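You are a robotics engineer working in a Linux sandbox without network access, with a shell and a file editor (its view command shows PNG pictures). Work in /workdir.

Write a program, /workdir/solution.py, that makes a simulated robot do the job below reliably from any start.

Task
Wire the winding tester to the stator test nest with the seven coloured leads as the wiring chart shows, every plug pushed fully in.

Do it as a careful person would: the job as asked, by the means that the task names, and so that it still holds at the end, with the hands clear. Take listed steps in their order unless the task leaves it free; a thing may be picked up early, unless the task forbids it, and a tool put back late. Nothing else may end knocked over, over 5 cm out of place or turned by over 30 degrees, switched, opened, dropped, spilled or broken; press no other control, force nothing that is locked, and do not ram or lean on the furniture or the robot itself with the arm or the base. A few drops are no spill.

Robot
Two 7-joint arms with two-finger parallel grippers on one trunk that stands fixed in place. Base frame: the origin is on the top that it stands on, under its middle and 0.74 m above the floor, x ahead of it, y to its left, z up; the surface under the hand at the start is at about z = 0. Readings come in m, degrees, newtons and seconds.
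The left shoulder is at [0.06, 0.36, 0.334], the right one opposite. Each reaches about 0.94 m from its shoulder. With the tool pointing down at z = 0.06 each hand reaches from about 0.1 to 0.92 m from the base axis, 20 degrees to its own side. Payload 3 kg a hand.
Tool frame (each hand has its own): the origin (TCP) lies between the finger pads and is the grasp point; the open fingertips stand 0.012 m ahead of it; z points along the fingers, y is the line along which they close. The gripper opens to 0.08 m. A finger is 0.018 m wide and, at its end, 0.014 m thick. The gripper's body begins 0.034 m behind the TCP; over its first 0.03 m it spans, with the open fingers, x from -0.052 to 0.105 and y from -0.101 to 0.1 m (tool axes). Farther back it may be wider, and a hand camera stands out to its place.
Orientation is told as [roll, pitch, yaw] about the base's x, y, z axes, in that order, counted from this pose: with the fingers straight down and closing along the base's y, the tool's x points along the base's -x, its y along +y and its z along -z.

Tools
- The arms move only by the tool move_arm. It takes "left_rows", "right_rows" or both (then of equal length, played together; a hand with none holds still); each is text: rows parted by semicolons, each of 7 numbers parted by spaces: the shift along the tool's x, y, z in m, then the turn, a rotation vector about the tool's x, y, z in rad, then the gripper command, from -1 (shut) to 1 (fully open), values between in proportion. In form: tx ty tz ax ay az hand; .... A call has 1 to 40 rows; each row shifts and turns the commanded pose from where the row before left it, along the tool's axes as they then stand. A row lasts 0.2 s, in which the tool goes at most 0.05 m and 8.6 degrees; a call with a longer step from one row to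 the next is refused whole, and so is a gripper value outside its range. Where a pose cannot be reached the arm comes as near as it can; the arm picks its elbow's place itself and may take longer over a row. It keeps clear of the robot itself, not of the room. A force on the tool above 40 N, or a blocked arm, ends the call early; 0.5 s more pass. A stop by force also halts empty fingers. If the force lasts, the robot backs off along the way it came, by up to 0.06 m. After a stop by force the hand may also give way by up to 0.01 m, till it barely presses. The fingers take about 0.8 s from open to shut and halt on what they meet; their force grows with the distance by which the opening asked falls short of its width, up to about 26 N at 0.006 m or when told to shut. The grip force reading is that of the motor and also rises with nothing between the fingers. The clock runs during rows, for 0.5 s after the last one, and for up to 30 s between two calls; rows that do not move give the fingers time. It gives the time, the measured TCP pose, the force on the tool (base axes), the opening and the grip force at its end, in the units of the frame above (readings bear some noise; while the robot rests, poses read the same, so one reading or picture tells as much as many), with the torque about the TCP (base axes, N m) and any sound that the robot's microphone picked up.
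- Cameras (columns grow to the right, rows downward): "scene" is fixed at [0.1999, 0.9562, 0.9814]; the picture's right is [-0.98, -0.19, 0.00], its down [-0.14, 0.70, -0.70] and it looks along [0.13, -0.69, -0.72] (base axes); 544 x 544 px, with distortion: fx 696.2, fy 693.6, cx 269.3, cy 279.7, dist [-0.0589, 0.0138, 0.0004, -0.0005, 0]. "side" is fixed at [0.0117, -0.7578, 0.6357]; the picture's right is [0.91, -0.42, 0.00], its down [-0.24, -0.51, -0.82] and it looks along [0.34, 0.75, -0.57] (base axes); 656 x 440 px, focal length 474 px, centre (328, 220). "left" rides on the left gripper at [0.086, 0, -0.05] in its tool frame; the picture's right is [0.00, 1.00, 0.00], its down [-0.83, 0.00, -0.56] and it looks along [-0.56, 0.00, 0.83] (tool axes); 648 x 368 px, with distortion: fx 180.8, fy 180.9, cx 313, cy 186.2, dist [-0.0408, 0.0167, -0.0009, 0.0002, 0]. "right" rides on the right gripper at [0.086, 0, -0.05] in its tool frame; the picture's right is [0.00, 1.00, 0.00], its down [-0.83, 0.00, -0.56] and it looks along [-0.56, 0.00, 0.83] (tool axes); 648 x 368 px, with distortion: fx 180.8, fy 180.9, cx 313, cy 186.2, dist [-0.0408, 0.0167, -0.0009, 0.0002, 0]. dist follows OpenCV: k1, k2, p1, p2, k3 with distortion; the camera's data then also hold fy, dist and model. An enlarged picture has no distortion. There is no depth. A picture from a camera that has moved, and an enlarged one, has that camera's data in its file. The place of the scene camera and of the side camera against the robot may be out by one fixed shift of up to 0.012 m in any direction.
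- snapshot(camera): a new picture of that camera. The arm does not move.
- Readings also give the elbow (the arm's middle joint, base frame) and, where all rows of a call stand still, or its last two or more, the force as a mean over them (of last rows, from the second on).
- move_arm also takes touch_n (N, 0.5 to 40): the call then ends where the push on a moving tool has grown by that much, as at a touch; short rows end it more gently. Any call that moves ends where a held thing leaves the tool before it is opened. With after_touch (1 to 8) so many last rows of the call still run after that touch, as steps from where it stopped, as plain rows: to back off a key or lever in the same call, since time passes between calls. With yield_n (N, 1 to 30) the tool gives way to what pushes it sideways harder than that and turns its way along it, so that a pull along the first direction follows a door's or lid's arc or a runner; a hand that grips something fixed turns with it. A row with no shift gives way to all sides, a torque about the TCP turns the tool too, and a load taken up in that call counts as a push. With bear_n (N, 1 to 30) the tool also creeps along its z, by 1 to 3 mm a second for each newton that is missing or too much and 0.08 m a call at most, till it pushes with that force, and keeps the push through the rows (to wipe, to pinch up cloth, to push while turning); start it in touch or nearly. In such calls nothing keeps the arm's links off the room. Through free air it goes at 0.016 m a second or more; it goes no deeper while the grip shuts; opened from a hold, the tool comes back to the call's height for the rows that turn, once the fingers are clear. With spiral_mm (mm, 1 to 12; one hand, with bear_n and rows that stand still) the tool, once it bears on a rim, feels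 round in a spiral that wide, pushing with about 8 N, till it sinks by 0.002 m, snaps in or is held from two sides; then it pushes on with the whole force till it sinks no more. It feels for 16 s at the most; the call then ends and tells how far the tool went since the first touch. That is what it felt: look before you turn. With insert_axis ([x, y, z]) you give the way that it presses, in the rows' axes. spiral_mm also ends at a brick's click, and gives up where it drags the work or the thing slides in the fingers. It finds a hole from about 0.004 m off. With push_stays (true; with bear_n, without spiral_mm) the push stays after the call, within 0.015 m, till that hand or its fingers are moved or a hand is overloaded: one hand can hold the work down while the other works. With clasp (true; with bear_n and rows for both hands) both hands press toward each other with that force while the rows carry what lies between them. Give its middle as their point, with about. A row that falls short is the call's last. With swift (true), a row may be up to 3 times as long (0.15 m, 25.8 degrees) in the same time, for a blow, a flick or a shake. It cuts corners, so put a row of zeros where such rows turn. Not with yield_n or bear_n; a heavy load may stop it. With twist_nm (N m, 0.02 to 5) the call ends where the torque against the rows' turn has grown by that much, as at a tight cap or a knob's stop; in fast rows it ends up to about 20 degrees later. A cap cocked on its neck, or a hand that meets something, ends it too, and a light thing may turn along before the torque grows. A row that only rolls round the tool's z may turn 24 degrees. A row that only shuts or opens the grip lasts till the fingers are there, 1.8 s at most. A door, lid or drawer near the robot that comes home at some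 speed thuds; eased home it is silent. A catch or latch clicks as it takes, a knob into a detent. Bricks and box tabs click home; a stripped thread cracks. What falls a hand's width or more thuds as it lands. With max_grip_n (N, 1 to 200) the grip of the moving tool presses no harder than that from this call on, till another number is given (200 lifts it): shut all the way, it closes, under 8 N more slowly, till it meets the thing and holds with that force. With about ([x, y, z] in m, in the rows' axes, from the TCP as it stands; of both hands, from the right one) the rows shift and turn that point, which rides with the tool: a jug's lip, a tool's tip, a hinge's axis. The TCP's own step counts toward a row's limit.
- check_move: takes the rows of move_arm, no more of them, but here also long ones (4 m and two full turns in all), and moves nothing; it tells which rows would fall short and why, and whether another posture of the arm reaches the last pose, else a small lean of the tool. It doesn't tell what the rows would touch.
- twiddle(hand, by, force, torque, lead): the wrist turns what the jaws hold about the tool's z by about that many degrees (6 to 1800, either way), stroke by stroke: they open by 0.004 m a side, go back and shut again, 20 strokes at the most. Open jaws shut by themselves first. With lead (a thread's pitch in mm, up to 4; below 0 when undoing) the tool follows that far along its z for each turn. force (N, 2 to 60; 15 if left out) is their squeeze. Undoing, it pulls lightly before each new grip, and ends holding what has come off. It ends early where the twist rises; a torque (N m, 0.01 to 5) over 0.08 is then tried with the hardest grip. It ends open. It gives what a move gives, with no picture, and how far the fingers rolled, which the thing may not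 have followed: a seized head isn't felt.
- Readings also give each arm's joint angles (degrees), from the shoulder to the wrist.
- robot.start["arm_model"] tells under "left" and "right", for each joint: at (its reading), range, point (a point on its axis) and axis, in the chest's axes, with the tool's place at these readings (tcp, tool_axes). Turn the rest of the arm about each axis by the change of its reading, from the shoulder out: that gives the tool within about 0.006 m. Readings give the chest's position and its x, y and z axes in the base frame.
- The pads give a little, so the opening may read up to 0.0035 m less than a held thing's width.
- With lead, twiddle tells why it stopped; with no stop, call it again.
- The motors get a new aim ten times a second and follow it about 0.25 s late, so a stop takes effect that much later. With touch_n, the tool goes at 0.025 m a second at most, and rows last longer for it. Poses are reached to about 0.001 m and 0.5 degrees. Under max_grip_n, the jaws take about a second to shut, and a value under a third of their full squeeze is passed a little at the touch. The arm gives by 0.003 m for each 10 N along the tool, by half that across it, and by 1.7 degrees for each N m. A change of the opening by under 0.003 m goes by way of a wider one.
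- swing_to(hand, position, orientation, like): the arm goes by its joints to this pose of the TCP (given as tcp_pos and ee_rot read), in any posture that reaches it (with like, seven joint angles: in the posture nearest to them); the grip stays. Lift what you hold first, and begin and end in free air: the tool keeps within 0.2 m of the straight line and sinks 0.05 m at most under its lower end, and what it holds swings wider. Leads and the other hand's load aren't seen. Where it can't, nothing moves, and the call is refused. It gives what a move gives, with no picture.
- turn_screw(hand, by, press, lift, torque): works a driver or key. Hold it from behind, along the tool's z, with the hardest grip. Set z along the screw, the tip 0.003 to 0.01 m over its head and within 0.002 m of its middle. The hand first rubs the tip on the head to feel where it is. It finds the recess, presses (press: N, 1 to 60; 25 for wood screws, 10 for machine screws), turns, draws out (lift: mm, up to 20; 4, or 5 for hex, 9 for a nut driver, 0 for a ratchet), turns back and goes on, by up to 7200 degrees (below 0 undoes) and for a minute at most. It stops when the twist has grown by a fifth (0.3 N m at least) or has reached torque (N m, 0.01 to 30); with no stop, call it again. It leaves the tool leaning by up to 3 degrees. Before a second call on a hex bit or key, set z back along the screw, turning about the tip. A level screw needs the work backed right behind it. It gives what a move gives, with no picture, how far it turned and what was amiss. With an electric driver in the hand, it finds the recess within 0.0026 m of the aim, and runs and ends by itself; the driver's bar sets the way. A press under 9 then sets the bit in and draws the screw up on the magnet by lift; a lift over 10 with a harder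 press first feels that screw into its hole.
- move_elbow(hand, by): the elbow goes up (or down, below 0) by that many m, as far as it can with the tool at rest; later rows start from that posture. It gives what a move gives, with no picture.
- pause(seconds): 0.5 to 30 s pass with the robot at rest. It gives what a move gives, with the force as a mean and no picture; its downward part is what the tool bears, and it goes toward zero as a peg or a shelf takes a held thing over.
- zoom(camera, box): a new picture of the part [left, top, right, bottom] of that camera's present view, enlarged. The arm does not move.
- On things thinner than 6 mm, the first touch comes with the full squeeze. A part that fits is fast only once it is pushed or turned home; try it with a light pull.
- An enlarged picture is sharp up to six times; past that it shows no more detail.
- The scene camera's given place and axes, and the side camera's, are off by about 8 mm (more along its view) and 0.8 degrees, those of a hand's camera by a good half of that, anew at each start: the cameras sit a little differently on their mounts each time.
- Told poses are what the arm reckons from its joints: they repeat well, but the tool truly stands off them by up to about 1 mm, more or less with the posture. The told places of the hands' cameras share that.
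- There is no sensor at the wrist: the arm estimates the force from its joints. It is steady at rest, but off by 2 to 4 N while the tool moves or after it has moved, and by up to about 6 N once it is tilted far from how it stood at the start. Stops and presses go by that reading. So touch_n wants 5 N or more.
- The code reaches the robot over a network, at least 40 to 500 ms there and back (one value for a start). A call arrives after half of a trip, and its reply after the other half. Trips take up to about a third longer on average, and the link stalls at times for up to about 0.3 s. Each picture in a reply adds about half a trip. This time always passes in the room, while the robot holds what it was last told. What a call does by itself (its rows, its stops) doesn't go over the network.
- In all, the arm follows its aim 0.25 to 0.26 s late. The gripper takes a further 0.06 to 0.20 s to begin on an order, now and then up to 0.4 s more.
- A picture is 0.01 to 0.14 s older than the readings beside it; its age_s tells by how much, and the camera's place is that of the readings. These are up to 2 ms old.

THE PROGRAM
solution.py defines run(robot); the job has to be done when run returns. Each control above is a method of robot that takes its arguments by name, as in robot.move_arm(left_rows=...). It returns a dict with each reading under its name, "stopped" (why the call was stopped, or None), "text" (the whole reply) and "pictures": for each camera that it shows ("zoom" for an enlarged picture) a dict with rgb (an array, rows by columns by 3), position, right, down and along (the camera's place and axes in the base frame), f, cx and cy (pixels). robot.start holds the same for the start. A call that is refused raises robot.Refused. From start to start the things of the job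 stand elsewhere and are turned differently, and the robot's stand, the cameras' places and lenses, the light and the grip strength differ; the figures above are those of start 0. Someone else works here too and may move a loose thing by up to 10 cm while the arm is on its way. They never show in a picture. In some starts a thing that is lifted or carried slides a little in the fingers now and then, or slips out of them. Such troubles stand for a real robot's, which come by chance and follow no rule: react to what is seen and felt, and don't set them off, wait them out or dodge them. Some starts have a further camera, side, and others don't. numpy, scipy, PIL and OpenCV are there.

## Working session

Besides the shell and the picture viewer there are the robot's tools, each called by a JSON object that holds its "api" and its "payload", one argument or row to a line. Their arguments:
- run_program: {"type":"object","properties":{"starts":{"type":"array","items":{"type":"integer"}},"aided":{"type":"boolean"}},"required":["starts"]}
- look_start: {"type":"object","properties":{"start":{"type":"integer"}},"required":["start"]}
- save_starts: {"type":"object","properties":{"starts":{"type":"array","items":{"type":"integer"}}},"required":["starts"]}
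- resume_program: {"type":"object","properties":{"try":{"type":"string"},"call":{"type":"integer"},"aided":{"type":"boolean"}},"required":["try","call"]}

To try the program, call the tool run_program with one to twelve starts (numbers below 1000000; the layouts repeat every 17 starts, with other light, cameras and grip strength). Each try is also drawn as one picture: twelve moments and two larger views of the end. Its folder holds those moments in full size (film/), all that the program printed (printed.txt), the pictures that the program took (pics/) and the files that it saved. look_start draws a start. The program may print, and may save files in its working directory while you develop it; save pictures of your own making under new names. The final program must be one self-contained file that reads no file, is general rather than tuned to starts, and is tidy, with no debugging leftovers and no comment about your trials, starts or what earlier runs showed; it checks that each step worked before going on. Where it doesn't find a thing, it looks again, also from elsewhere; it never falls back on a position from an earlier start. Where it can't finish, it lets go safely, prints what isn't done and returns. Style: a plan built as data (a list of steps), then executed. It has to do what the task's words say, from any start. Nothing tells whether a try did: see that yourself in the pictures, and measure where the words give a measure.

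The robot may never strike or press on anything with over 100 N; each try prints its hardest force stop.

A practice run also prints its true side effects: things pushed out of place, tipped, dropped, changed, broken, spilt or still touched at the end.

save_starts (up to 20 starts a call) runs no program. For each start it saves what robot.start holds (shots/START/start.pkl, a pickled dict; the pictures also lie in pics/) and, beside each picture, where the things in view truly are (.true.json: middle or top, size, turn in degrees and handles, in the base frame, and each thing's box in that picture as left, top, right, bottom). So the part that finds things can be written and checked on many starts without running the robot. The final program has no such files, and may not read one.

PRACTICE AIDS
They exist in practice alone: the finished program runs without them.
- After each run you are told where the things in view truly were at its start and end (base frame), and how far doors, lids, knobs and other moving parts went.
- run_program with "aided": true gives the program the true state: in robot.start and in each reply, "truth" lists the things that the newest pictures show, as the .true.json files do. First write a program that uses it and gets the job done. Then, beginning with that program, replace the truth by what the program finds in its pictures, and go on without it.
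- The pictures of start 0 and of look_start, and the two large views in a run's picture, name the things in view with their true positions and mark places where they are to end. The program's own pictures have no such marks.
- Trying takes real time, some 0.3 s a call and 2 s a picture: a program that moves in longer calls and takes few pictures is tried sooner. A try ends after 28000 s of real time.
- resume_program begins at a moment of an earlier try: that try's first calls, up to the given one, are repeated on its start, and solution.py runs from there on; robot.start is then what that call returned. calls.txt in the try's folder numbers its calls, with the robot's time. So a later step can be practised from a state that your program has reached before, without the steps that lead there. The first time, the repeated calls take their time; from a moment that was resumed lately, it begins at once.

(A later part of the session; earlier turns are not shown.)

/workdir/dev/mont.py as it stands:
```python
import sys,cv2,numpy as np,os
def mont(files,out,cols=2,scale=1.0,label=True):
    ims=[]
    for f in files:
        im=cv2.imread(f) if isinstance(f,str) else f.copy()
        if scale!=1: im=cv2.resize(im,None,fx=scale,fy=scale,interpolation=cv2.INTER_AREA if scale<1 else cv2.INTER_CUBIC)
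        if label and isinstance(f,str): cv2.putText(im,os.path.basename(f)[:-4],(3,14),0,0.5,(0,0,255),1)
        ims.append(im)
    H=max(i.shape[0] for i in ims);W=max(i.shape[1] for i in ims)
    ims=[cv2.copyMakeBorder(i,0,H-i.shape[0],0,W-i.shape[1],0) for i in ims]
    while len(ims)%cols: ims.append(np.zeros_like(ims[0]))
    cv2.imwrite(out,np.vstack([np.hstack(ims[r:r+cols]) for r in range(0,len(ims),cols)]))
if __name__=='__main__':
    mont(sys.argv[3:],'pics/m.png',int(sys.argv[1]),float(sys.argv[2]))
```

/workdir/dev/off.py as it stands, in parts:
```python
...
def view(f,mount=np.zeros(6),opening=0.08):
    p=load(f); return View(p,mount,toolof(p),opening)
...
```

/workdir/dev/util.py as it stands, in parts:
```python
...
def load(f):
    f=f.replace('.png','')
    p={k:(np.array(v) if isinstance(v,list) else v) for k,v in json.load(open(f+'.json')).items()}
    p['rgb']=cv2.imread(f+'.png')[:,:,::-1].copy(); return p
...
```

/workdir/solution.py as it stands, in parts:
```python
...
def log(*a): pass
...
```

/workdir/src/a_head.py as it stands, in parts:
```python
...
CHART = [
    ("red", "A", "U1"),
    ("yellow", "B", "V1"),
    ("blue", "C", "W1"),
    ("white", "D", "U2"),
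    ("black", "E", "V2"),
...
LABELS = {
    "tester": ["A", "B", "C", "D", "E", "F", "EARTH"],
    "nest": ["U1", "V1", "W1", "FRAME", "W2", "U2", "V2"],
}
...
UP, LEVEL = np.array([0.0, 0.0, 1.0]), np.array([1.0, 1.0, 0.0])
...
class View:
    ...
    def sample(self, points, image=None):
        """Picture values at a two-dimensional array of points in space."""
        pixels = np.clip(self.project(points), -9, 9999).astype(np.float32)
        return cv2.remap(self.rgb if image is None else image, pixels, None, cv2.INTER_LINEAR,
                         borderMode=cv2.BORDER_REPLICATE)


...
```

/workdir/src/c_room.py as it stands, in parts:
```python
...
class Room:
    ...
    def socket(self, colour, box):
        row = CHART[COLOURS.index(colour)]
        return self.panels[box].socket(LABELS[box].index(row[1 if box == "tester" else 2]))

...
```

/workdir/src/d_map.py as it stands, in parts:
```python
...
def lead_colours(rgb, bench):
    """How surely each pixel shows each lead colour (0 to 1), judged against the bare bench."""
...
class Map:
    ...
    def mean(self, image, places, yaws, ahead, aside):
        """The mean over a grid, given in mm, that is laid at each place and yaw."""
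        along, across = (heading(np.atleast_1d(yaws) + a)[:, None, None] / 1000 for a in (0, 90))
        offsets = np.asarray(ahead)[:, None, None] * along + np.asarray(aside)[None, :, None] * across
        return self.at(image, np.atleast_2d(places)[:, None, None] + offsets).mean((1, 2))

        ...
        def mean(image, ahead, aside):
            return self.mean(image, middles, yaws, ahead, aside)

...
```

{"api": "run_program", "payload": {
  "starts": [0,1,2,3,4,5,6,7,8]
}}

```text
start 0: the program ran to its end; ended at 4 s after 4 calls; force stops 0; side effects: none; picture: runs/010_start0/film.png
truly, at the start (base frame, m): white test lead middle [0.135, 0.035, 0.003]; white plug middle [0.187, 0.3, 0.006], turned 160.0 degrees; white plug middle [0.083, -0.23, 0.006], turned 108.0 degrees; red test lead middle [0.212, -0.038, 0.003]; red plug middle [0.243, 0.228, 0.006], turned -159.0 degrees; red plug middle [0.19, -0.307, 0.006], turned -21.0 degrees; green test lead middle [0.241, -0.123, 0.003]; green plug middle [0.163, 0.133, 0.006], turned -156.0 degrees; green plug middle [0.291, -0.386, 0.006], turned 18.0 degrees; black test lead middle [0.306, 0.008, 0.003]; black plug middle [0.305, 0.278, 0.006], turned 173.0 degrees; black plug middle [0.308, -0.262, 0.006], turned 84.0 degrees; yellow test lead middle [0.329, -0.08, 0.003]; yellow plug middle [0.327, 0.19, 0.006], turned 8.0 degrees; yellow plug middle [0.33, -0.35, 0.006], turned 166.0 degrees; orange test lead middle [0.386, 0.091, 0.003]
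truly, at the end (base frame, m): white test lead middle [0.135, 0.035, 0.003]; white plug middle [0.187, 0.3, 0.006], turned 160.0 degrees; white plug middle [0.083, -0.23, 0.006], turned 108.0 degrees; red test lead middle [0.212, -0.038, 0.003]; red plug middle [0.243, 0.228, 0.006], turned -159.0 degrees; red plug middle [0.19, -0.307, 0.006], turned -21.0 degrees; green test lead middle [0.241, -0.123, 0.003]; green plug middle [0.163, 0.133, 0.006], turned -156.0 degrees; green plug middle [0.291, -0.386, 0.006], turned 18.0 degrees; black test lead middle [0.306, 0.008, 0.003]; black plug middle [0.305, 0.278, 0.006], turned 173.0 degrees; black plug middle [0.308, -0.262, 0.006], turned 84.0 degrees; yellow test lead middle [0.329, -0.08, 0.003]; yellow plug middle [0.327, 0.19, 0.006], turned 8.0 degrees; yellow plug middle [0.33, -0.35, 0.006], turned 166.0 degrees; orange test lead middle [0.386, 0.091, 0.003]

start 1: the program ran to its end; ended at 5 s after 4 calls; force stops 0; side effects: none; picture: runs/010_start1/film.png
truly, at the start (base frame, m): white test lead middle [0.167, 0.065, 0.003]; white plug middle [0.192, 0.334, 0.006], turned 168.0 degrees; white plug middle [0.143, -0.204, 0.006], turned 130.0 degrees; red test lead middle [0.254, 0.06, 0.003]; red plug middle [0.254, 0.33, 0.006], turned 39.0 degrees; red plug middle [0.253, -0.21, 0.006], turned 140.0 degrees; green test lead middle [0.265, -0.04, 0.003]; green plug middle [0.266, 0.23, 0.006], turned 176.0 degrees; green plug middle [0.266, -0.31, 0.006], turned 166.0 degrees; black test lead middle [0.296, 0.095, 0.003]; black plug middle [0.301, 0.366, 0.006], turned 173.0 degrees; black plug middle [0.292, -0.174, 0.006], turned 132.0 degrees; yellow test lead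 middle [0.424, -0.045, 0.003]; yellow plug middle [0.419, 0.225, 0.006], turned 177.0 degrees; yellow plug middle [0.43, -0.315, 0.006], turned 175.0 degrees; orange test lead middle [0.376, 0.121, 0.003]
truly, at the end (base frame, m): white test lead middle [0.167, 0.065, 0.003]; white plug middle [0.192, 0.334, 0.006], turned 168.0 degrees; red test lead middle [0.254, 0.06, 0.003]; red plug middle [0.254, 0.33, 0.006], turned 39.0 degrees; red plug middle [0.253, -0.21, 0.006], turned 140.0 degrees; green test lead middle [0.265, -0.04, 0.003]; green plug middle [0.266, 0.23, 0.006], turned 176.0 degrees; green plug middle [0.266, -0.31, 0.006], turned 166.0 degrees; black test lead middle [0.296, 0.095, 0.003]; black plug middle [0.301, 0.366, 0.006], turned 173.0 degrees; black plug middle [0.292, -0.174, 0.006], turned 132.0 degrees; yellow test lead middle [0.424, -0.045, 0.003]; yellow plug middle [0.419, 0.225, 0.006], turned 177.0 degrees; yellow plug middle [0.43, -0.315, 0.006], turned 175.0 degrees; orange test lead middle [0.376, 0.121, 0.003]; orange plug middle [0.388, 0.391, 0.006], turned 169.0 degrees

start 2: the program ran to its end; ended at 5 s after 4 calls; force stops 0; side effects: none; picture: runs/010_start2/film.png
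truly, at the start (base frame, m): white test lead middle [0.198, -0.063, 0.003]; white plug middle [0.186, 0.207, 0.006], turned 175.0 degrees; white plug middle [0.211, -0.332, 0.006], turned 138.0 degrees; red test lead middle [0.241, -0.042, 0.003]; red plug middle [0.238, 0.228, 0.006], turned 40.0 degrees; red plug middle [0.243, -0.312, 0.006], turned 140.0 degrees; green test lead middle [0.264, -0.139, 0.003]; green plug middle [0.268, 0.131, 0.006], turned 175.0 degrees; green plug middle [0.261, -0.409, 0.006], turned 166.0 degrees; black test lead middle [0.297, -0.052, 0.003]; black plug middle [0.292, 0.218, 0.006], turned 175.0 degrees; black plug middle [0.303, -0.322, 0.006], turned 135.0 degrees; yellow test lead middle [0.33, -0.13, 0.003]; yellow plug middle [0.33, 0.14, 0.006], turned 178.0 degrees; yellow plug middle [0.33, -0.4, 0.006], turned 177.0 degrees; orange test lead middle [0.407, -0.011, 0.003]
truly, at the end (base frame, m): white test lead middle [0.198, -0.063, 0.003]; white plug middle [0.186, 0.207, 0.006], turned 175.0 degrees; white plug middle [0.211, -0.332, 0.006], turned 138.0 degrees; red test lead middle [0.241, -0.042, 0.003]; red plug middle [0.238, 0.228, 0.006], turned 40.0 degrees; red plug middle [0.243, -0.312, 0.006], turned 140.0 degrees; green test lead middle [0.264, -0.139, 0.003]; green plug middle [0.268, 0.131, 0.006], turned 175.0 degrees; green plug middle [0.261, -0.409, 0.006], turned 166.0 degrees; black test lead middle [0.297, -0.052, 0.003]; black plug middle [0.292, 0.218, 0.006], turned 175.0 degrees; black plug middle [0.303, -0.322, 0.006], turned 135.0 degrees; yellow test lead middle [0.33, -0.13, 0.003]; yellow plug middle [0.33, 0.14, 0.006], turned 178.0 degrees; yellow plug middle [0.33,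 -0.4, 0.006], turned 177.0 degrees; orange test lead middle [0.407, -0.011, 0.003]

start 3: the program ran to its end; ended at 4 s after 4 calls; force stops 0; side effects: none; picture: runs/010_start3/film.png
truly, at the start (base frame, m): white test lead middle [0.2, 0.048, 0.003]; white plug middle [0.208, 0.318, 0.006], turned 171.0 degrees; white plug middle [0.192, -0.222, 0.006], turned 134.0 degrees; red test lead middle [0.237, 0.04, 0.003]; red plug middle [0.243, 0.31, 0.006], turned 38.0 degrees; red plug middle [0.231, -0.23, 0.006], turned 138.0 degrees; green test lead middle [0.26, -0.044, 0.003]; green plug middle [0.264, 0.226, 0.006], turned 175.0 degrees; green plug middle [0.257, -0.314, 0.006], turned 166.0 degrees; black test lead middle [0.293, 0.064, 0.003]; black plug middle [0.287, 0.334, 0.006], turned 175.0 degrees; black plug middle [0.301, -0.206, 0.006], turned 135.0 degrees; yellow test lead middle [0.33, -0.03, 0.003]; yellow plug middle [0.33, 0.24, 0.006], turned 178.0 degrees; yellow plug middle [0.33, -0.3, 0.006], turned 177.0 degrees; orange test lead middle [0.355, 0.05, 0.003]
truly, at the end (base frame, m): white test lead middle [0.2, 0.048, 0.003]; white plug middle [0.208, 0.318, 0.006], turned 171.0 degrees; white plug middle [0.192, -0.222, 0.006], turned 134.0 degrees; red test lead middle [0.237, 0.04, 0.003]; red plug middle [0.243, 0.31, 0.006], turned 38.0 degrees; red plug middle [0.231, -0.23, 0.006], turned 138.0 degrees; green test lead middle [0.26, -0.044, 0.003]; green plug middle [0.264, 0.226, 0.006], turned 175.0 degrees; green plug middle [0.257, -0.314, 0.006], turned 166.0 degrees; black test lead middle [0.293, 0.064, 0.003]; black plug middle [0.287, 0.334, 0.006], turned 175.0 degrees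; black plug middle [0.301, -0.206, 0.006], turned 135.0 degrees; yellow test lead middle [0.33, -0.03, 0.003]; yellow plug middle [0.33, 0.24, 0.006], turned 178.0 degrees; yellow plug middle [0.33, -0.3, 0.006], turned 177.0 degrees; orange test lead middle [0.355, 0.05, 0.003]

start 4: the program ran to its end; ended at 4 s after 4 calls; force stops 0; side effects: none; picture: runs/010_start4/film.png
truly, at the start (base frame, m): white test lead middle [0.164, 0.006, 0.003]; white plug middle [0.168, 0.276, 0.006], turned 172.0 degrees; white plug middle [0.161, -0.264, 0.006], turned 135.0 degrees; red test lead middle [0.225, 0.083, 0.003]; red plug middle [0.255, 0.351, 0.006], turned 33.0 degrees; red plug middle [0.195, -0.185, 0.006], turned 133.0 degrees; green test lead middle [0.27, -0.065, 0.003]; green plug middle [0.281, 0.205, 0.006], turned 173.0 degrees; green plug middle [0.261, -0.335, 0.006], turned 164.0 degrees; black test lead middle [0.3, 0.089, 0.003]; black plug middle [0.298, 0.36, 0.006], turned 174.0 degrees; black plug middle [0.304, -0.18, 0.006], turned 134.0 degrees; yellow test lead middle [0.317, -0.045, 0.003]; yellow plug middle [0.317, 0.225, 0.006], turned 176.0 degrees; yellow plug middle [0.318, -0.315, 0.006], turned 174.0 degrees; orange test lead middle [0.422, 0.076, 0.003]
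truly, at the end (base frame, m): white test lead middle [0.164, 0.006, 0.003]; white plug middle [0.168, 0.276, 0.006], turned 172.0 degrees; white plug middle [0.161, -0.264, 0.006], turned 135.0 degrees; red test lead middle [0.225, 0.083, 0.003]; red plug middle [0.255, 0.351, 0.006], turned 33.0 degrees; red plug middle [0.195, -0.185, 0.006], turned 133.0 degrees; green test lead middle [0.27, -0.065, 0.003]; green plug middle [0.281, 0.205, 0.006], turned 173.0 degrees; green plug middle [0.261, -0.335, 0.006], turned 164.0 degrees; black test lead middle [0.3, 0.089, 0.003]; black plug middle [0.298, 0.36, 0.006], turned 174.0 degrees; black plug middle [0.304, -0.18, 0.006], turned 134.0 degrees; yellow test lead middle [0.317, -0.045, 0.003]; yellow plug middle [0.317, 0.225, 0.006], turned 176.0 degrees; yellow plug middle [0.318, -0.315, 0.006], turned 174.0 degrees; orange test lead middle [0.422, 0.076, 0.003]

start 5: the program ran to its end; ended at 5 s after 4 calls; force stops 0; side effects: none; picture: runs/010_start5/film.png
truly, at the start (base frame, m): white test lead middle [0.18, -0.281, 0.003]; white plug middle [0.221, -0.016, 0.006], turned -52.0 degrees; white plug middle [0.18, -0.55, 0.006], turned 180.0 degrees; red test lead middle [0.175, -0.06, 0.003]; red plug middle [0.115, 0.203, 0.006], turned 79.0 degrees; red plug middle [0.24, -0.323, 0.006], turned 130.0 degrees; green test lead middle [0.378, -0.314, 0.003]; green plug middle [0.413, -0.046, 0.006], turned 101.0 degrees; green plug middle [0.346, -0.582, 0.006], turned 4.0 degrees; black test lead middle [0.26, -0.16, 0.003]; black plug middle [0.211, 0.106, 0.006], turned -167.0 degrees; black plug middle [0.307, -0.425, 0.006], turned 48.0 degrees; yellow test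 lead middle [0.35, -0.101, 0.003]; yellow plug middle [0.29, 0.163, 0.006], turned -173.0 degrees; yellow plug middle [0.427, -0.359, 0.006], turned -167.0 degrees; orange test lead middle [0.362, -0.108, 0.004]
truly, at the end (base frame, m): white test lead middle [0.18, -0.281, 0.003]; white plug middle [0.221, -0.016, 0.006], turned -52.0 degrees; white plug middle [0.18, -0.55, 0.006], turned 180.0 degrees; red test lead middle [0.175, -0.06, 0.003]; red plug middle [0.115, 0.203, 0.006], turned 79.0 degrees; red plug middle [0.24, -0.323, 0.006], turned 130.0 degrees; green test lead middle [0.378, -0.314, 0.003]; green plug middle [0.413, -0.046, 0.006], turned 101.0 degrees; green plug middle [0.346, -0.582, 0.006], turned 4.0 degrees; black test lead middle [0.26, -0.16, 0.003]; black plug middle [0.211, 0.106, 0.006], turned -167.0 degrees; black plug middle [0.307, -0.425, 0.006], turned 48.0 degrees; yellow test lead middle [0.35, -0.101, 0.003]; yellow plug middle [0.29, 0.163, 0.006], turned -173.0 degrees; yellow plug middle [0.427, -0.359, 0.006], turned -167.0 degrees; orange test lead middle [0.362, -0.108, 0.004]

start 6: the program ran to its end; ended at 5 s after 4 calls; force stops 0; side effects: none; picture: runs/010_start6/film.png
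truly, at the start (base frame, m): white test lead middle [0.24, -0.115, 0.003]; white plug middle [0.179, 0.148, 0.006], turned 169.0 degrees; white plug middle [0.301, -0.378, 0.006], turned 171.0 degrees; red test lead middle [0.259, 0.109, 0.003]; red plug middle [0.273, 0.378, 0.006], turned 45.0 degrees; red plug middle [0.212, -0.153, 0.007], turned -116.0 degrees; green test lead middle [0.399, -0.118, 0.004]; green plug middle [0.439, 0.149, 0.007], turned -160.0 degrees; green plug middle [0.365, -0.386, 0.006], turned 14.0 degrees; black test lead middle [0.419, 0.077, 0.003]; black plug middle [0.416, 0.347, 0.006], turned 163.0 degrees; black plug middle [0.421, -0.193, 0.007], turned -100.0 degrees; yellow test lead middle [0.279, 0.002, 0.003]; yellow plug middle [0.217, 0.261, 0.007], turned -141.0 degrees; yellow plug middle [0.3, -0.267, 0.006], turned 89.0 degrees; orange test lead middle [0.359, 0.079, 0.003]
truly, at the end (base frame, m): white test lead middle [0.24, -0.115, 0.003]; white plug middle [0.179, 0.148, 0.006], turned 169.0 degrees; white plug middle [0.301, -0.378, 0.006], turned 171.0 degrees; red test lead middle [0.259, 0.109, 0.003]; red plug middle [0.273, 0.378, 0.006], turned 45.0 degrees; red plug middle [0.212, -0.153, 0.007], turned -116.0 degrees; green test lead middle [0.399, -0.118, 0.004]; green plug middle [0.439, 0.149, 0.007], turned -160.0 degrees; green plug middle [0.365, -0.386, 0.006], turned 14.0 degrees; black test lead middle [0.419, 0.077, 0.003]; black plug middle [0.416, 0.347, 0.006], turned 163.0 degrees; black plug middle [0.421, -0.193, 0.007], turned -100.0 degrees; yellow test lead middle [0.279, 0.002, 0.003]; yellow plug middle [0.217, 0.261, 0.007], turned -141.0 degrees; yellow plug middle [0.3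, -0.267, 0.006], turned 89.0 degrees; orange test lead middle [0.359, 0.079, 0.003]

start 7: the program ran to its end; ended at 5 s after 4 calls; force stops 0; side effects: none; picture: runs/010_start7/film.png
truly, at the start (base frame, m): white test lead middle [0.193, 0.078, 0.003]; white plug middle [0.207, 0.347, 0.006], turned 170.0 degrees; white plug middle [0.18, -0.192, 0.006], turned 133.0 degrees; red test lead middle [0.207, 0.003, 0.003]; red plug middle [0.225, 0.272, 0.006], turned 36.0 degrees; red plug middle [0.188, -0.266, 0.006], turned 136.0 degrees; green test lead middle [0.262, -0.025, 0.003]; green plug middle [0.272, 0.244, 0.006], turned 174.0 degrees; green plug middle [0.253, -0.295, 0.006], turned 164.0 degrees; black test lead middle [0.298, 0.067, 0.003]; black plug middle [0.288, 0.337, 0.006], turned 176.0 degrees; black plug middle [0.309, -0.203, 0.006], turned 136.0 degrees; yellow test lead middle [0.335, -0.066, 0.003]; yellow plug middle [0.324, 0.203, 0.006], turned 179.0 degrees; yellow plug middle [0.346, -0.336, 0.006], turned 176.0 degrees; orange test lead middle [0.413, 0.057, 0.003]
truly, at the end (base frame, m): white test lead middle [0.193, 0.078, 0.003]; white plug middle [0.207, 0.347, 0.006], turned 170.0 degrees; white plug middle [0.18, -0.192, 0.006], turned 133.0 degrees; red test lead middle [0.207, 0.003, 0.003]; red plug middle [0.225, 0.272, 0.006], turned 36.0 degrees; red plug middle [0.188, -0.266, 0.006], turned 136.0 degrees; green test lead middle [0.262, -0.025, 0.003]; green plug middle [0.272, 0.244, 0.006], turned 174.0 degrees; green plug middle [0.253, -0.295, 0.006], turned 164.0 degrees; black test lead middle [0.298, 0.067, 0.003]; black plug middle [0.288, 0.337, 0.006], turned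 176.0 degrees; black plug middle [0.309, -0.203, 0.006], turned 136.0 degrees; yellow test lead middle [0.335, -0.066, 0.003]; yellow plug middle [0.324, 0.203, 0.006], turned 179.0 degrees; yellow plug middle [0.346, -0.336, 0.006], turned 176.0 degrees; orange test lead middle [0.413, 0.057, 0.003]

start 8: the program ran to its end; ended at 5 s after 4 calls; force stops 0; side effects: none; picture: runs/010_start8/film.png
truly, at the start (base frame, m): white test lead middle [0.219, -0.106, 0.003]; white plug middle [0.221, 0.164, 0.006], turned 171.0 degrees; white plug middle [0.217, -0.376, 0.006], turned 110.0 degrees; red test lead middle [0.298, 0.105, 0.003]; red plug middle [0.334, 0.371, 0.006], turned 35.0 degrees; red plug middle [0.24, -0.155, 0.006], turned 177.0 degrees; green test lead middle [0.201, 0.044, 0.003]; green plug middle [0.215, 0.313, 0.006], turned 172.0 degrees; green plug middle [0.188, -0.226, 0.006], turned 160.0 degrees; black test lead middle [0.294, 0.012, 0.004]; black plug middle [0.276, 0.278, 0.006], turned -5.0 degrees; black plug middle [0.283, -0.252, 0.006], turned 167.0 degrees; yellow test lead middle [0.393, -0.104, 0.003]; yellow plug middle [0.403, 0.165, 0.006], turned 171.0 degrees; yellow plug middle [0.38, -0.374, 0.006], turned 170.0 degrees; orange test lead middle [0.418, 0.053, 0.003]
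truly, at the end (base frame, m): white test lead middle [0.219, -0.106, 0.003]; white plug middle [0.221, 0.164, 0.006], turned 171.0 degrees; red test lead middle [0.298, 0.105, 0.003]; red plug middle [0.334, 0.371, 0.006], turned 35.0 degrees; red plug middle [0.24, -0.155, 0.006], turned 177.0 degrees; green test lead middle [0.201, 0.044, 0.003]; green plug middle [0.215, 0.313, 0.006], turned 172.0 degrees; black test lead middle [0.294, 0.012, 0.004]; black plug middle [0.276, 0.278, 0.006], turned -5.0 degrees; black plug middle [0.283, -0.252, 0.006], turned 167.0 degrees; yellow test lead middle [0.393, -0.104, 0.003]; yellow plug middle [0.403, 0.165, 0.006], turned 171.0 degrees; yellow plug middle [0.38, -0.374, 0.006], turned 170.0 degrees; orange test lead middle [0.418, 0.053, 0.003]; orange plug middle [0.419, 0.323, 0.006], turned 176.0 degrees; orange plug middle [0.418, -0.217, 0.006], turned 104.0 degrees
```

```bash
cd /workdir; ls runs/010_start0/pics; python3 dev/mont.py 3 0.6 $(for s in 0 1 2 3 4 5 6 7 8; do ls runs/010_start$s/pics/*zoom.png | head -1; done); python3 -c "
import cv2; a=cv2.imread('pics/m.png'); cv2.imwrite('pics/m.png',a[::-1,::-1])"
```

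```text
000_left.json
000_left.png
000_right.json
000_right.png
000_scene.json
000_scene.png
000_side.json
000_side.png
002_zoom.json
002_zoom.png
004_zoom.json
004_zoom.png
```

View /workdir/pics/m.png

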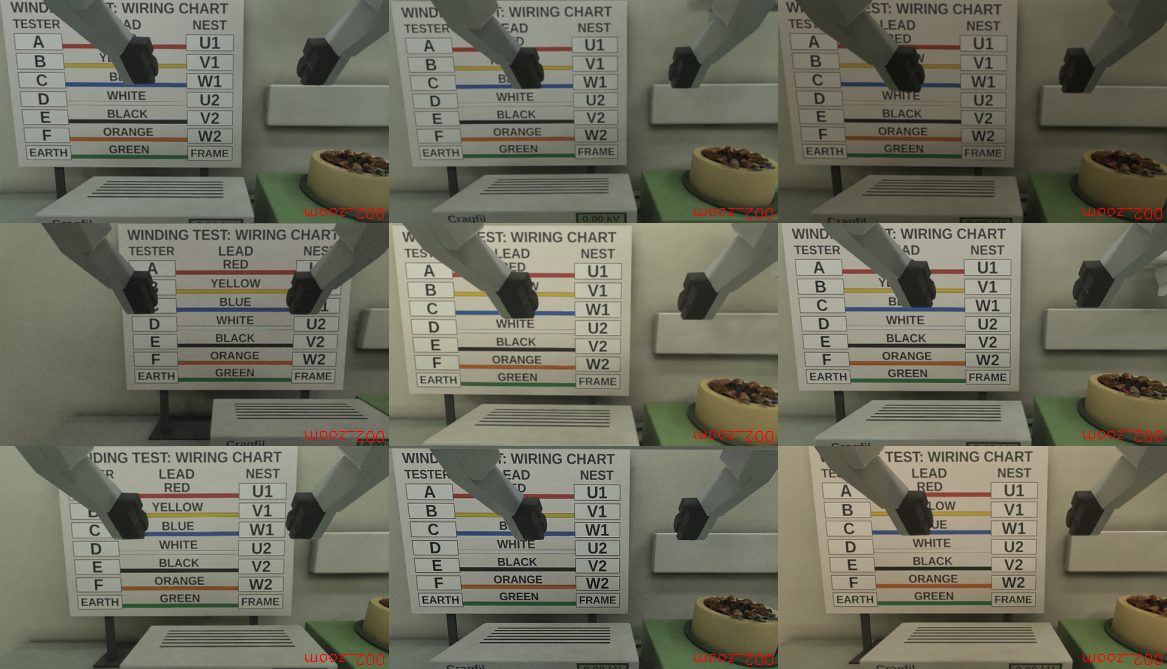

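```bash
cd /workdir; cat > dev/runinfo.py <<'E'
import re,ast,numpy as np
def info(run,G):
    l=[x for x in open(f'/workdir/runs/{run}/log.txt') if x.startswith('boxes')][-1]
    n=[float(x) for x in re.findall(r'-?\d+\.\d+(?:e-?\d+)?',l)]
    room=G['Room']({'tester':G['Panel'](np.array(n[0:3]),n[3]),'nest':G['Panel'](np.array(n[4:7]),n[7])})
    return room,{'left':np.array(n[8:14]),'right':np.array(n[14:20])}
def zooms(run):
    import glob
    fs=sorted(glob.glob(f'/workdir/runs/{run}/pics/*_zoom.png'),key=lambda f:int(f.split('/')[-1].split('_')[0]))
    return fs
def side_of(f,G):
    import json
    return json.load(open(f[:-4]+'.json'))
E
cat runs/009_start6/pics/718_zoom.json; tail -8 runs/009_start6/calls.txt | cut -c1-150; cat dev/util.py
```

```text
{"position": [0.3934, -0.0845, 0.2616], "right": [0.0027, 1.0, 0.0017], "down": [0.9457, -0.0031, 0.3248], "along": [0.3248, 0.0007, -0.9457], "f": 713.7, "cx": 328.0, "cy": 326.5, "age_s": 0.125}654 1111.9 s move_arm
655 1116.7 s move_arm
656 1122.0 s move_arm
657 1122.3 s zoom
658 1124.4 s move_arm
659 1124.8 s zoom
660 1126.0 s move_arm
661 1130.4 s move_arm
import json,cv2,numpy as np,sys
sys.path.insert(0,'/workdir/dev')
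from base import *
from mont import mont
def load(f):
    f=f.replace('.png','')
    p={k:(np.array(v) if isinstance(v,list) else v) for k,v in json.load(open(f+'.json')).items()}
    p['rgb']=cv2.imread(f+'.png')[:,:,::-1].copy(); return p
def ortho(pic,o,u,v,nu,nv,res):
    a,b=np.meshgrid(np.arange(nu)*res,np.arange(nv)*res)
    P=np.array(o)+a[...,None]*np.array(u)+b[...,None]*np.array(v)
    uv=project(pic,P).astype(np.float32)
    return cv2.remap(pic['rgb'],uv[...,0],uv[...,1],cv2.INTER_CUBIC)
def grid(im,step):
    im=im[:,:,::-1].copy(); o=im.copy()
    o[::step]=(0,255,255); o[:,::step]=(0,255,255)
    return cv2.addWeighted(im,.75,o,.25,0)
```

```bash
cd /workdir; cat > /tmp/t.py <<'E'
import sys,glob; sys.path.insert(0,'/workdir/dev')
from off import *
import runinfo
rows=[]
for run in ['009_start0','009_start1','009_start3','009_start6']:
    room,mounts=runinfo.info(run,globals())
    fs=runinfo.zooms(run)[-4:]
    L=json.load(open(f'runs/{run}/pics/000_left.json'))
    ims=[]
    for k,f in enumerate(fs):
        p=load(f)
        side='left' if abs(p['f']/4-L['f'])<abs(p['f']/4-json.load(open(f'runs/{run}/pics/000_right.json'))['f']) else 'right'
        side=sys.argv[1]
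        v=view(f,mounts[side]); box='tester' if k<2 else 'nest'; pan=room.panels[box]
        for i in (range(6,2,-1) if k%2==0 else range(2,-1,-1)):
            s=np.arange(-0.055,0.008,0.0003); l=np.arange(-0.013,0.013,0.0003)
            g=pan.socket(i)+s[:,None,None]*pan.inward+l[None,:,None]*pan.left+0.006*UP
            im=np.clip(v.sample(g)[:,:,::-1]*1.5,0,255).astype(np.uint8).copy()
            for z in (0,-0.03): r=int((z+0.055)/0.0003); im[r,:8]=im[r,-8:]=(0,0,255)
            ims.append(im[::-1])
    rows.append(np.hstack(ims))
cv2.imwrite('pics/m.png',np.vstack(rows))
E
python3 /tmp/t.py left
```

```text
(no output)
```

View /workdir/pics/m.png

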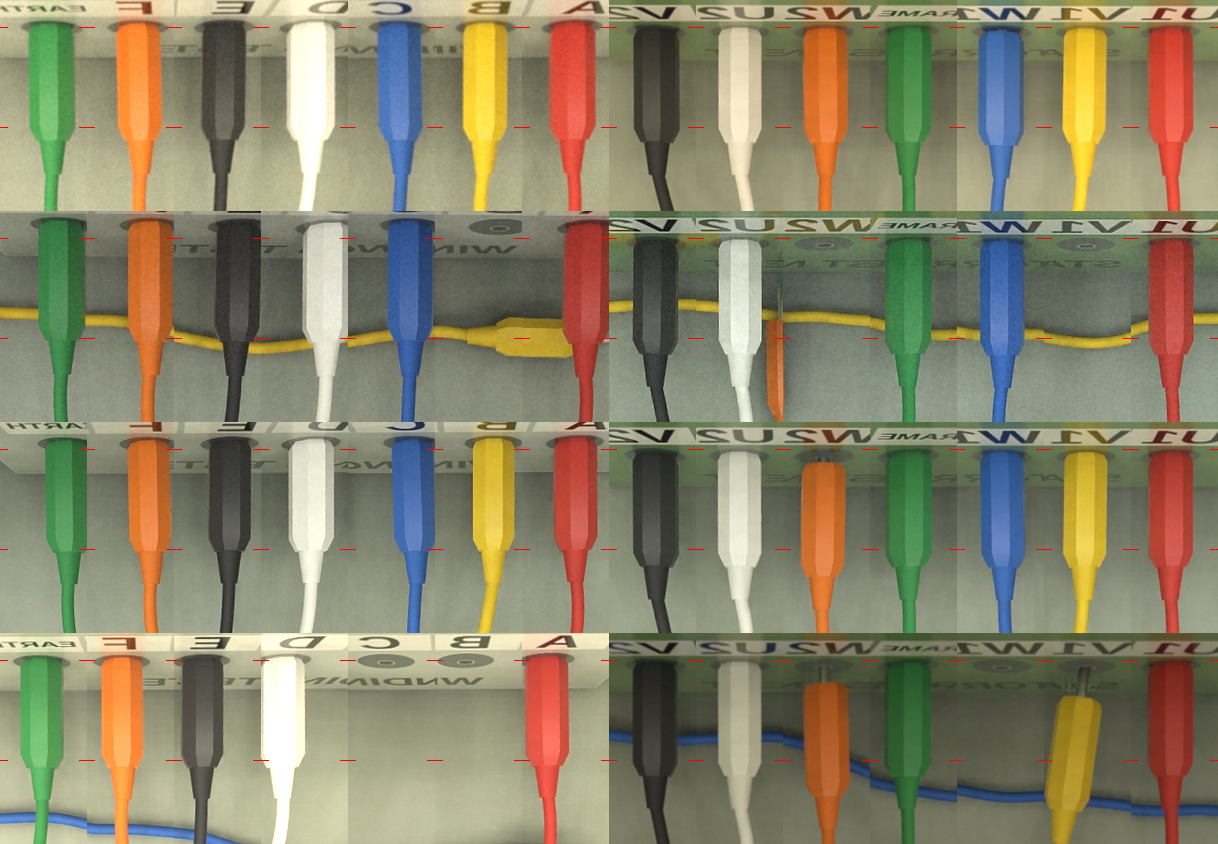

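```bash
cd /workdir; grep '^==\|^push\|^seated' runs/009_start0/log.txt | cut -c1-100 | grep -A2 'blue' | grep -v '^--' | cut -c1-90; cat > /tmp/t.py <<'E'
import sys,glob; sys.path.insert(0,'/workdir/dev')
from off import *
import runinfo
def gap(view, panel, socket, colour):
    along, aside = np.arange(-0.03, 0.004, 0.0002), np.arange(-0.003, 0.0031, 0.0005)
    top = socket + 0.006*UP + along[:, None, None] * panel.inward + aside[:, None] * panel.left
    rgb = view.sample(top)
    logs = ndimage.gaussian_filter1d(np.log(rgb + 6), 1.0, axis=0)
    change = np.median(abs(logs[6:] - logs[:-6]).max(-1), axis=1)
    s=along[3:-3]
    first=np.flatnonzero((change>0.16)&(s>-0.017))
    around = socket + 0.006*UP+ np.arange(-0.06,-0.02,0.001)[:, None, None] * panel.inward + np.array([-0.018,-0.016,-0.014,0.014,0.016,0.018])[:, None] * panel.left
    bench=np.median(view.sample(around),axis=(0,1))
    sh=lead_colours(rgb[5:65],bench)[colour].mean()
    if not len(first): return (None,round(float(sh),2))
    k=first[0]+change[first[0]:first[0]+8].argmax()
    return round(-s[k]*1000,1),round(float(change[k]),2),round(float(change[:max(k-12,1)].max()),2),round(float(sh),2)
for run in ['009_start0','009_start1','009_start3','009_start6']:
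    room,mounts=runinfo.info(run,globals())
    fs=runinfo.zooms(run)[-4:]
    print(run)
    for k,f in enumerate(fs):
        v=view(f,mounts['right' if k<2 else 'left']); box='tester' if k<2 else 'nest'; pan=room.panels[box]
        out=[]
        for i in (range(6,2,-1) if k%2==0 else range(3,-1,-1)):
            c=[r[0] for r in CHART if LABELS[box][i] in r[1:]][0]
            out.append((c[:3],*[None if x is None else float(x) for x in gap(v,pan,pan.socket(i),c)]))
        print(' ',*out)
E
python3 /tmp/t.py
```

```text
== blue 61.9 [['Plug([0.341, 0.1694] y117.1 s0.99)', 61], ['Plug([0.4084, -0.3789] y-80.6 
== blue 88.8 [['Plug([0.2426, -0.0355] y-157.1 s1.00)', 61], ['Plug([0.3959, -0.3789] y-10
push True [0.0005, 0.0001, -0.0004] [-2.2, 0.5, -1.1] snap 0.0121
seated [0.4484, 0.1219, 0.0454] []
== blue 133.7 [['Plug([0.4405, -0.2867] y-89.7 s0.96)', 61]] map_007.jpg
== blue 165.0 [['Plug([0.3564, -0.0945] y-43.2 s0.95)', 61]] map_010.jpg
== blue 194.9 [['Plug([0.3029, -0.0233] y-41.6 s0.99)', 61]] map_013.jpg
push True [0.0016, -0.0006, -0.001] [-1.4, 1.9, -0.3] snap 0.0121
seated [0.4478, -0.1581, 0.0454] []
009_start0
  ('gre', -0.6, 0.67, 0.08, 1.0) ('ora', -0.6, 0.69, 0.08, 1.0) ('bla', -0.6, 0.76, 0.08, 0.85) ('whi', 0.0, 0.38, 0.03, 1.0)
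  ('whi', 0.2, 0.38, 0.02, 1.0) ('blu', -0.6, 0.72, 0.06, 1.0) ('yel', -0.6, 0.69, 0.07, 1.0) ('red', -0.6, 0.72, 0.08, 1.0)
  ('bla', -1.0, 0.6, 0.07, 0.86) ('whi', 0.2, 0.4, 0.03, 1.0) ('ora', 0.4, 0.34, 0.07, 1.0) ('gre', -0.6, 0.36, 0.07, 1.0)
  ('gre', -0.6, 0.41, 0.07, 1.0) ('blu', 1.0, 0.62, 0.06, 1.0) ('yel', -0.4, 0.35, 0.06, 1.0) ('red', -0.4, 0.49, 0.07, 1.0)
009_start1
  ('gre', -0.8, 0.82, 0.07, 1.0) ('ora', -0.6, 0.73, 0.08, 1.0) ('bla', -0.6, 0.75, 0.08, 0.78) ('whi', 0.2, 0.49, 0.03, 1.0)
  ('whi', 0.4, 0.48, 0.05, 1.0) ('blu', -0.4, 0.75, 0.08, 1.0) ('yel', 9.0, 0.18, 0.47, 0.07) ('red', 0.6, 0.46, 0.08, 1.0)
  ('bla', -0.8, 0.58, 0.14, 0.73) ('whi', 0.6, 0.5, 0.05, 0.73) ('ora', 1.6, 0.19, 0.68, 0.0) ('gre', -0.2, 0.3, 0.07, 1.0)
  ('gre', 0.0, 0.35, 0.09, 1.0) ('blu', 1.0, 0.41, 0.08, 1.0) ('yel', 6.4, 0.17, 0.52, 0.0) ('red', 0.2, 0.49, 0.1, 1.0)
009_start3
  ('gre', -1.0, 0.75, 0.05, 1.0) ('ora', -1.0, 0.81, 0.06, 1.0) ('bla', -1.2, 0.78, 0.07, 0.64) ('whi', -0.4, 0.44, 0.02, 1.0)
  ('whi', -0.6, 0.5, 0.03, 1.0) ('blu', -1.0, 0.43, 0.06, 1.0) ('yel', -1.4, 0.79, 0.06, 1.0) ('red', -1.4, 0.73, 0.06, 1.0)
  ('bla', -0.6, 0.57, 0.1, 0.75) ('whi', 0.8, 0.44, 0.04, 1.0) ('ora', 4.0, 0.7, 0.06, 1.0) ('gre', 0.2, 0.34, 0.06, 1.0)
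  ('gre', 0.2, 0.33, 0.08, 1.0) ('blu', 1.0, 0.36, 0.06, 1.0) ('yel', 1.0, 0.44, 0.05, 1.0) ('red', 0.4, 0.46, 0.06, 1.0)
009_start6
  ('gre', -1.2, 0.71, 0.04, 1.0) ('ora', -1.4, 0.76, 0.06, 1.0) ('bla', -1.6, 0.8, 0.07, 0.42) ('whi', -0.4, 0.43, 0.03, 1.0)
  ('whi', -0.6, 0.39, 0.04, 1.0) ('blu', 9.4, 0.24, 0.04, 0.0) ('yel', 9.2, 0.22, 0.04, 0.0) ('red', -1.6, 0.75, 0.05, 1.0)
  ('bla', -0.6, 0.6, 0.08, 0.79) ('whi', 0.6, 0.41, 0.03, 1.0) ('ora', 6.8, 0.55, 0.05, 1.0) ('gre', 0.0, 0.36, 0.05, 1.0)
  ('gre', -0.2, 0.42, 0.07, 1.0) ('blu', -0.8, 0.42, 0.14, 0.0) ('yel', 11.0, 0.58, 0.05, 0.97) ('red', 0.0, 0.48, 0.06, 1.0)
```

```bash
cd /workdir; grep -h '^inspect nest' runs/009_start[0136]/log.txt | grep -o '\[0\.4[0-9]*, [-0-9.]*, 0\.04[0-9]*\]' | awk '{print $1,$3}' | sort | uniq -c; python3 - <<'E'
import cv2,glob,numpy as np,sys
sys.path.insert(0,'dev'); import runinfo
ims=[cv2.resize(cv2.convertScaleAbs(cv2.imread(runinfo.zooms(r)[-1])[100:320,60:560],alpha=1.5),None,fx=2,fy=2,interpolation=cv2.INTER_CUBIC) for r in ('009_start0','009_start3')]
cv2.imwrite('pics/m.png',np.vstack(ims))
E
```

```text
      2 [0.422, 0.046]
      2 [0.433, 0.044]
     70 [0.433, 0.045]
```

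View /workdir/pics/m.png

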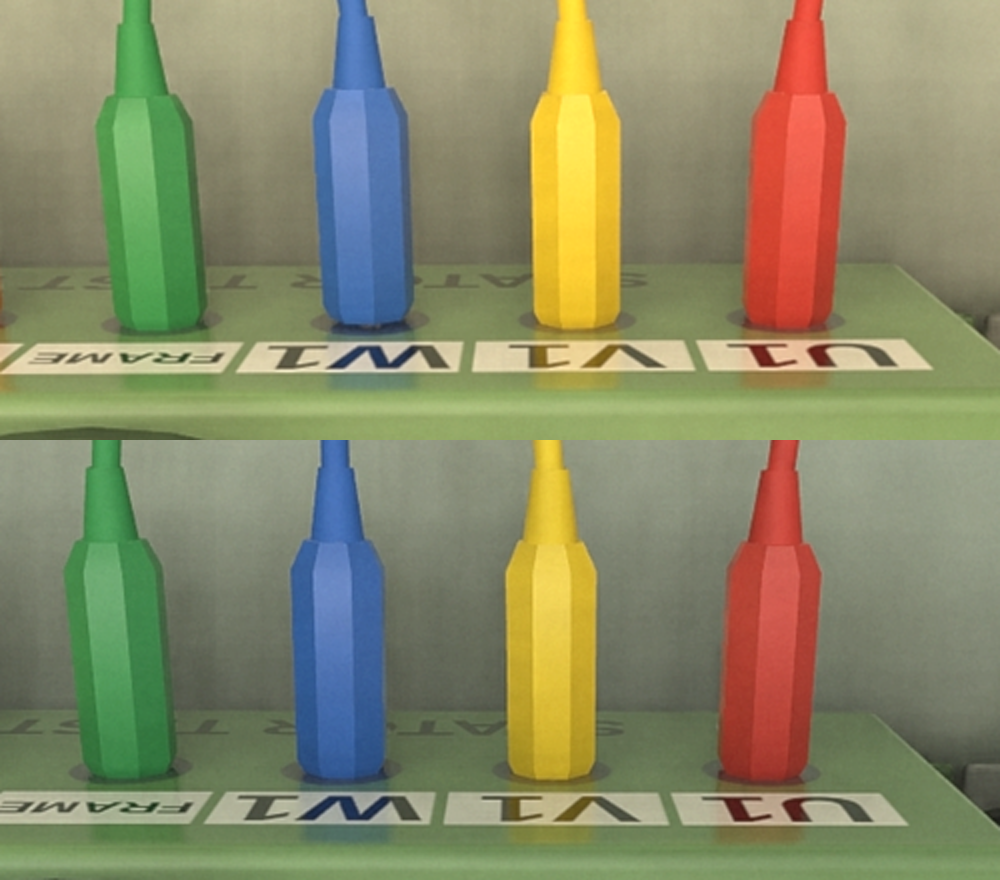

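```bash
cd /workdir; cat > /tmp/t.py <<'E'
import sys,glob; sys.path.insert(0,'/workdir/dev')
from off import *
import runinfo
def gap(view, panel, socket, colour):
    step=0.0002
    along = np.arange(-0.05, 0.004, step)
    def strip(asides,z):
        return view.sample(socket + z*UP + along[:, None, None] * panel.inward + np.array(asides)[:, None]/1000 * panel.left)
    rgb = ndimage.gaussian_filter1d(strip([-2,-1.5,-1,-0.5,0,0.5,1,1.5,2],0.006),1.0,axis=0)
    body=np.median(rgb[(along>-0.027)&(along<-0.016)],axis=(0,1))
    change=np.linalg.norm(rgb[6:]-rgb[:-6],axis=-1).mean(1)/np.linalg.norm(body); s=along[3:-3]
    first=np.flatnonzero((change>0.15)&(s>-0.016))
    if not len(first): return None,None,None
    w=change[first[0]-2:first[0]+8]; w=np.maximum(w-0.7*w.max(),0); front=-(w@s[first[0]-2:first[0]+8])/w.sum()
    # rear: outline
    asides=np.arange(-9,9.01,0.25)
    rgb=strip(asides,0)
    logs=np.log(rgb+6)
    gy=np.linalg.norm(ndimage.gaussian_filter1d(rgb,1.5,axis=0,order=1),axis=-1)/np.linalg.norm(body)
    band=(abs(asides)>3.4)&(abs(asides)<5.1)
    prof=gy[:,band].mean(1); m=(along<-0.029)&(along>-0.05)
    k=np.flatnonzero(m)[prof[m].argmax()]; w=np.maximum(prof[k-5:k+6]-0.6*prof[k],0)
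    return round(front*1000,1),round(-(w@along[k-5:k+6])/w.sum()*1000-32,1),round(change[first[0]:first[0]+8].max(),2)
for run in ['009_start0','009_start1','009_start3','009_start6']:
    room,mounts=runinfo.info(run,globals())
    fs=runinfo.zooms(run)[-4:]
    print(run)
    for k,f in enumerate(fs):
        v=view(f,mounts['right' if k<2 else 'left']); box='tester' if k<2 else 'nest'; pan=room.panels[box]
        out=[]
        for i in (range(6,2,-1) if k%2==0 else range(3,-1,-1)):
            c=[r[0] for r in CHART if LABELS[box][i] in r[1:]][0]
            try: out.append((c[:3],*[None if x is None else round(float(x),2) for x in gap(v,pan,pan.socket(i),c)]))
            except Exception as e: out.append((c[:3],'err'))
        print(' ',*out)
E
python3 /tmp/t.py 2>/dev/null | tr -d "',"
```

```text
009_start0
  (gre -0.9 1.8 0.51) (ora -0.2 1.6 0.27) (bla -1.0 1.7 0.86) (whi 0.1 1.9 0.26)
  (whi 0.3 1.9 0.26) (blu -0.7 1.9 0.42) (yel 0.1 1.8 0.27) (red -0.7 1.8 0.42)
  (bla -1.3 2.1 0.96) (whi 0.3 2.1 0.27) (ora 0.5 2.2 0.23) (gre -1.6 2.0 0.71)
  (gre -1.5 2.2 0.63) (blu 1.2 3.0 0.32) (yel 0.5 1.8 0.23) (red -0.2 2.2 0.23)
009_start1
  (gre -0.9 1.8 0.58) (ora -0.1 1.9 0.33) (bla -1.0 2.2 0.83) (whi 0.2 1.9 0.34)
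  (whi 0.3 2.1 0.31) (blu -0.5 2.0 0.45) (yel 9.6 -2.4 0.23) (red 0.4 2.2 0.32)
  (bla -1.1 2.4 0.94) (whi 0.5 2.3 0.34) (ora 2.3 14.3 0.19) (gre -1.4 2.2 0.66)
  (gre -0.4 2.6 0.3) (blu 1.0 2.8 0.24) (yel 1.8 -2.8 0.15) (red 0.5 2.5 0.23)
009_start3
  (gre -1.2 1.6 0.55) (ora -0.3 1.4 0.29) (bla -1.5 1.3 0.81) (whi -0.3 1.4 0.31)
  (whi -0.5 1.1 0.33) (blu -0.9 1.2 0.32) (yel -0.6 1.0 0.31) (red -1.5 1.0 0.45)
  (bla -0.8 2.8 0.81) (whi 0.9 2.8 0.28) (ora 4.0 5.8 0.39) (gre -1.1 2.8 0.66)
  (gre -1.1 2.9 0.59) (blu 0.9 2.9 0.2) (yel 1.1 2.7 0.28) (red 0.7 2.8 0.2)
009_start6
  (gre -1.4 15.7 0.54) (ora -0.9 1.3 0.28) (bla -1.7 1.3 0.89) (whi -0.4 1.3 0.29)
  (whi -0.6 1.0 0.24) (blu 9.3 5.0 0.24) (yel 8.7 4.5 0.26) (red -1.7 0.9 0.47)
  (bla -0.8 2.5 0.85) (whi 0.6 2.3 0.27) (ora 6.7 8.4 0.33) (gre -0.4 8.9 0.35)
  (gre -1.2 2.6 0.64) (blu -0.8 10.2 0.49) (yel 11.4 12.3 0.37) (red -0.4 14.7 0.32)
```

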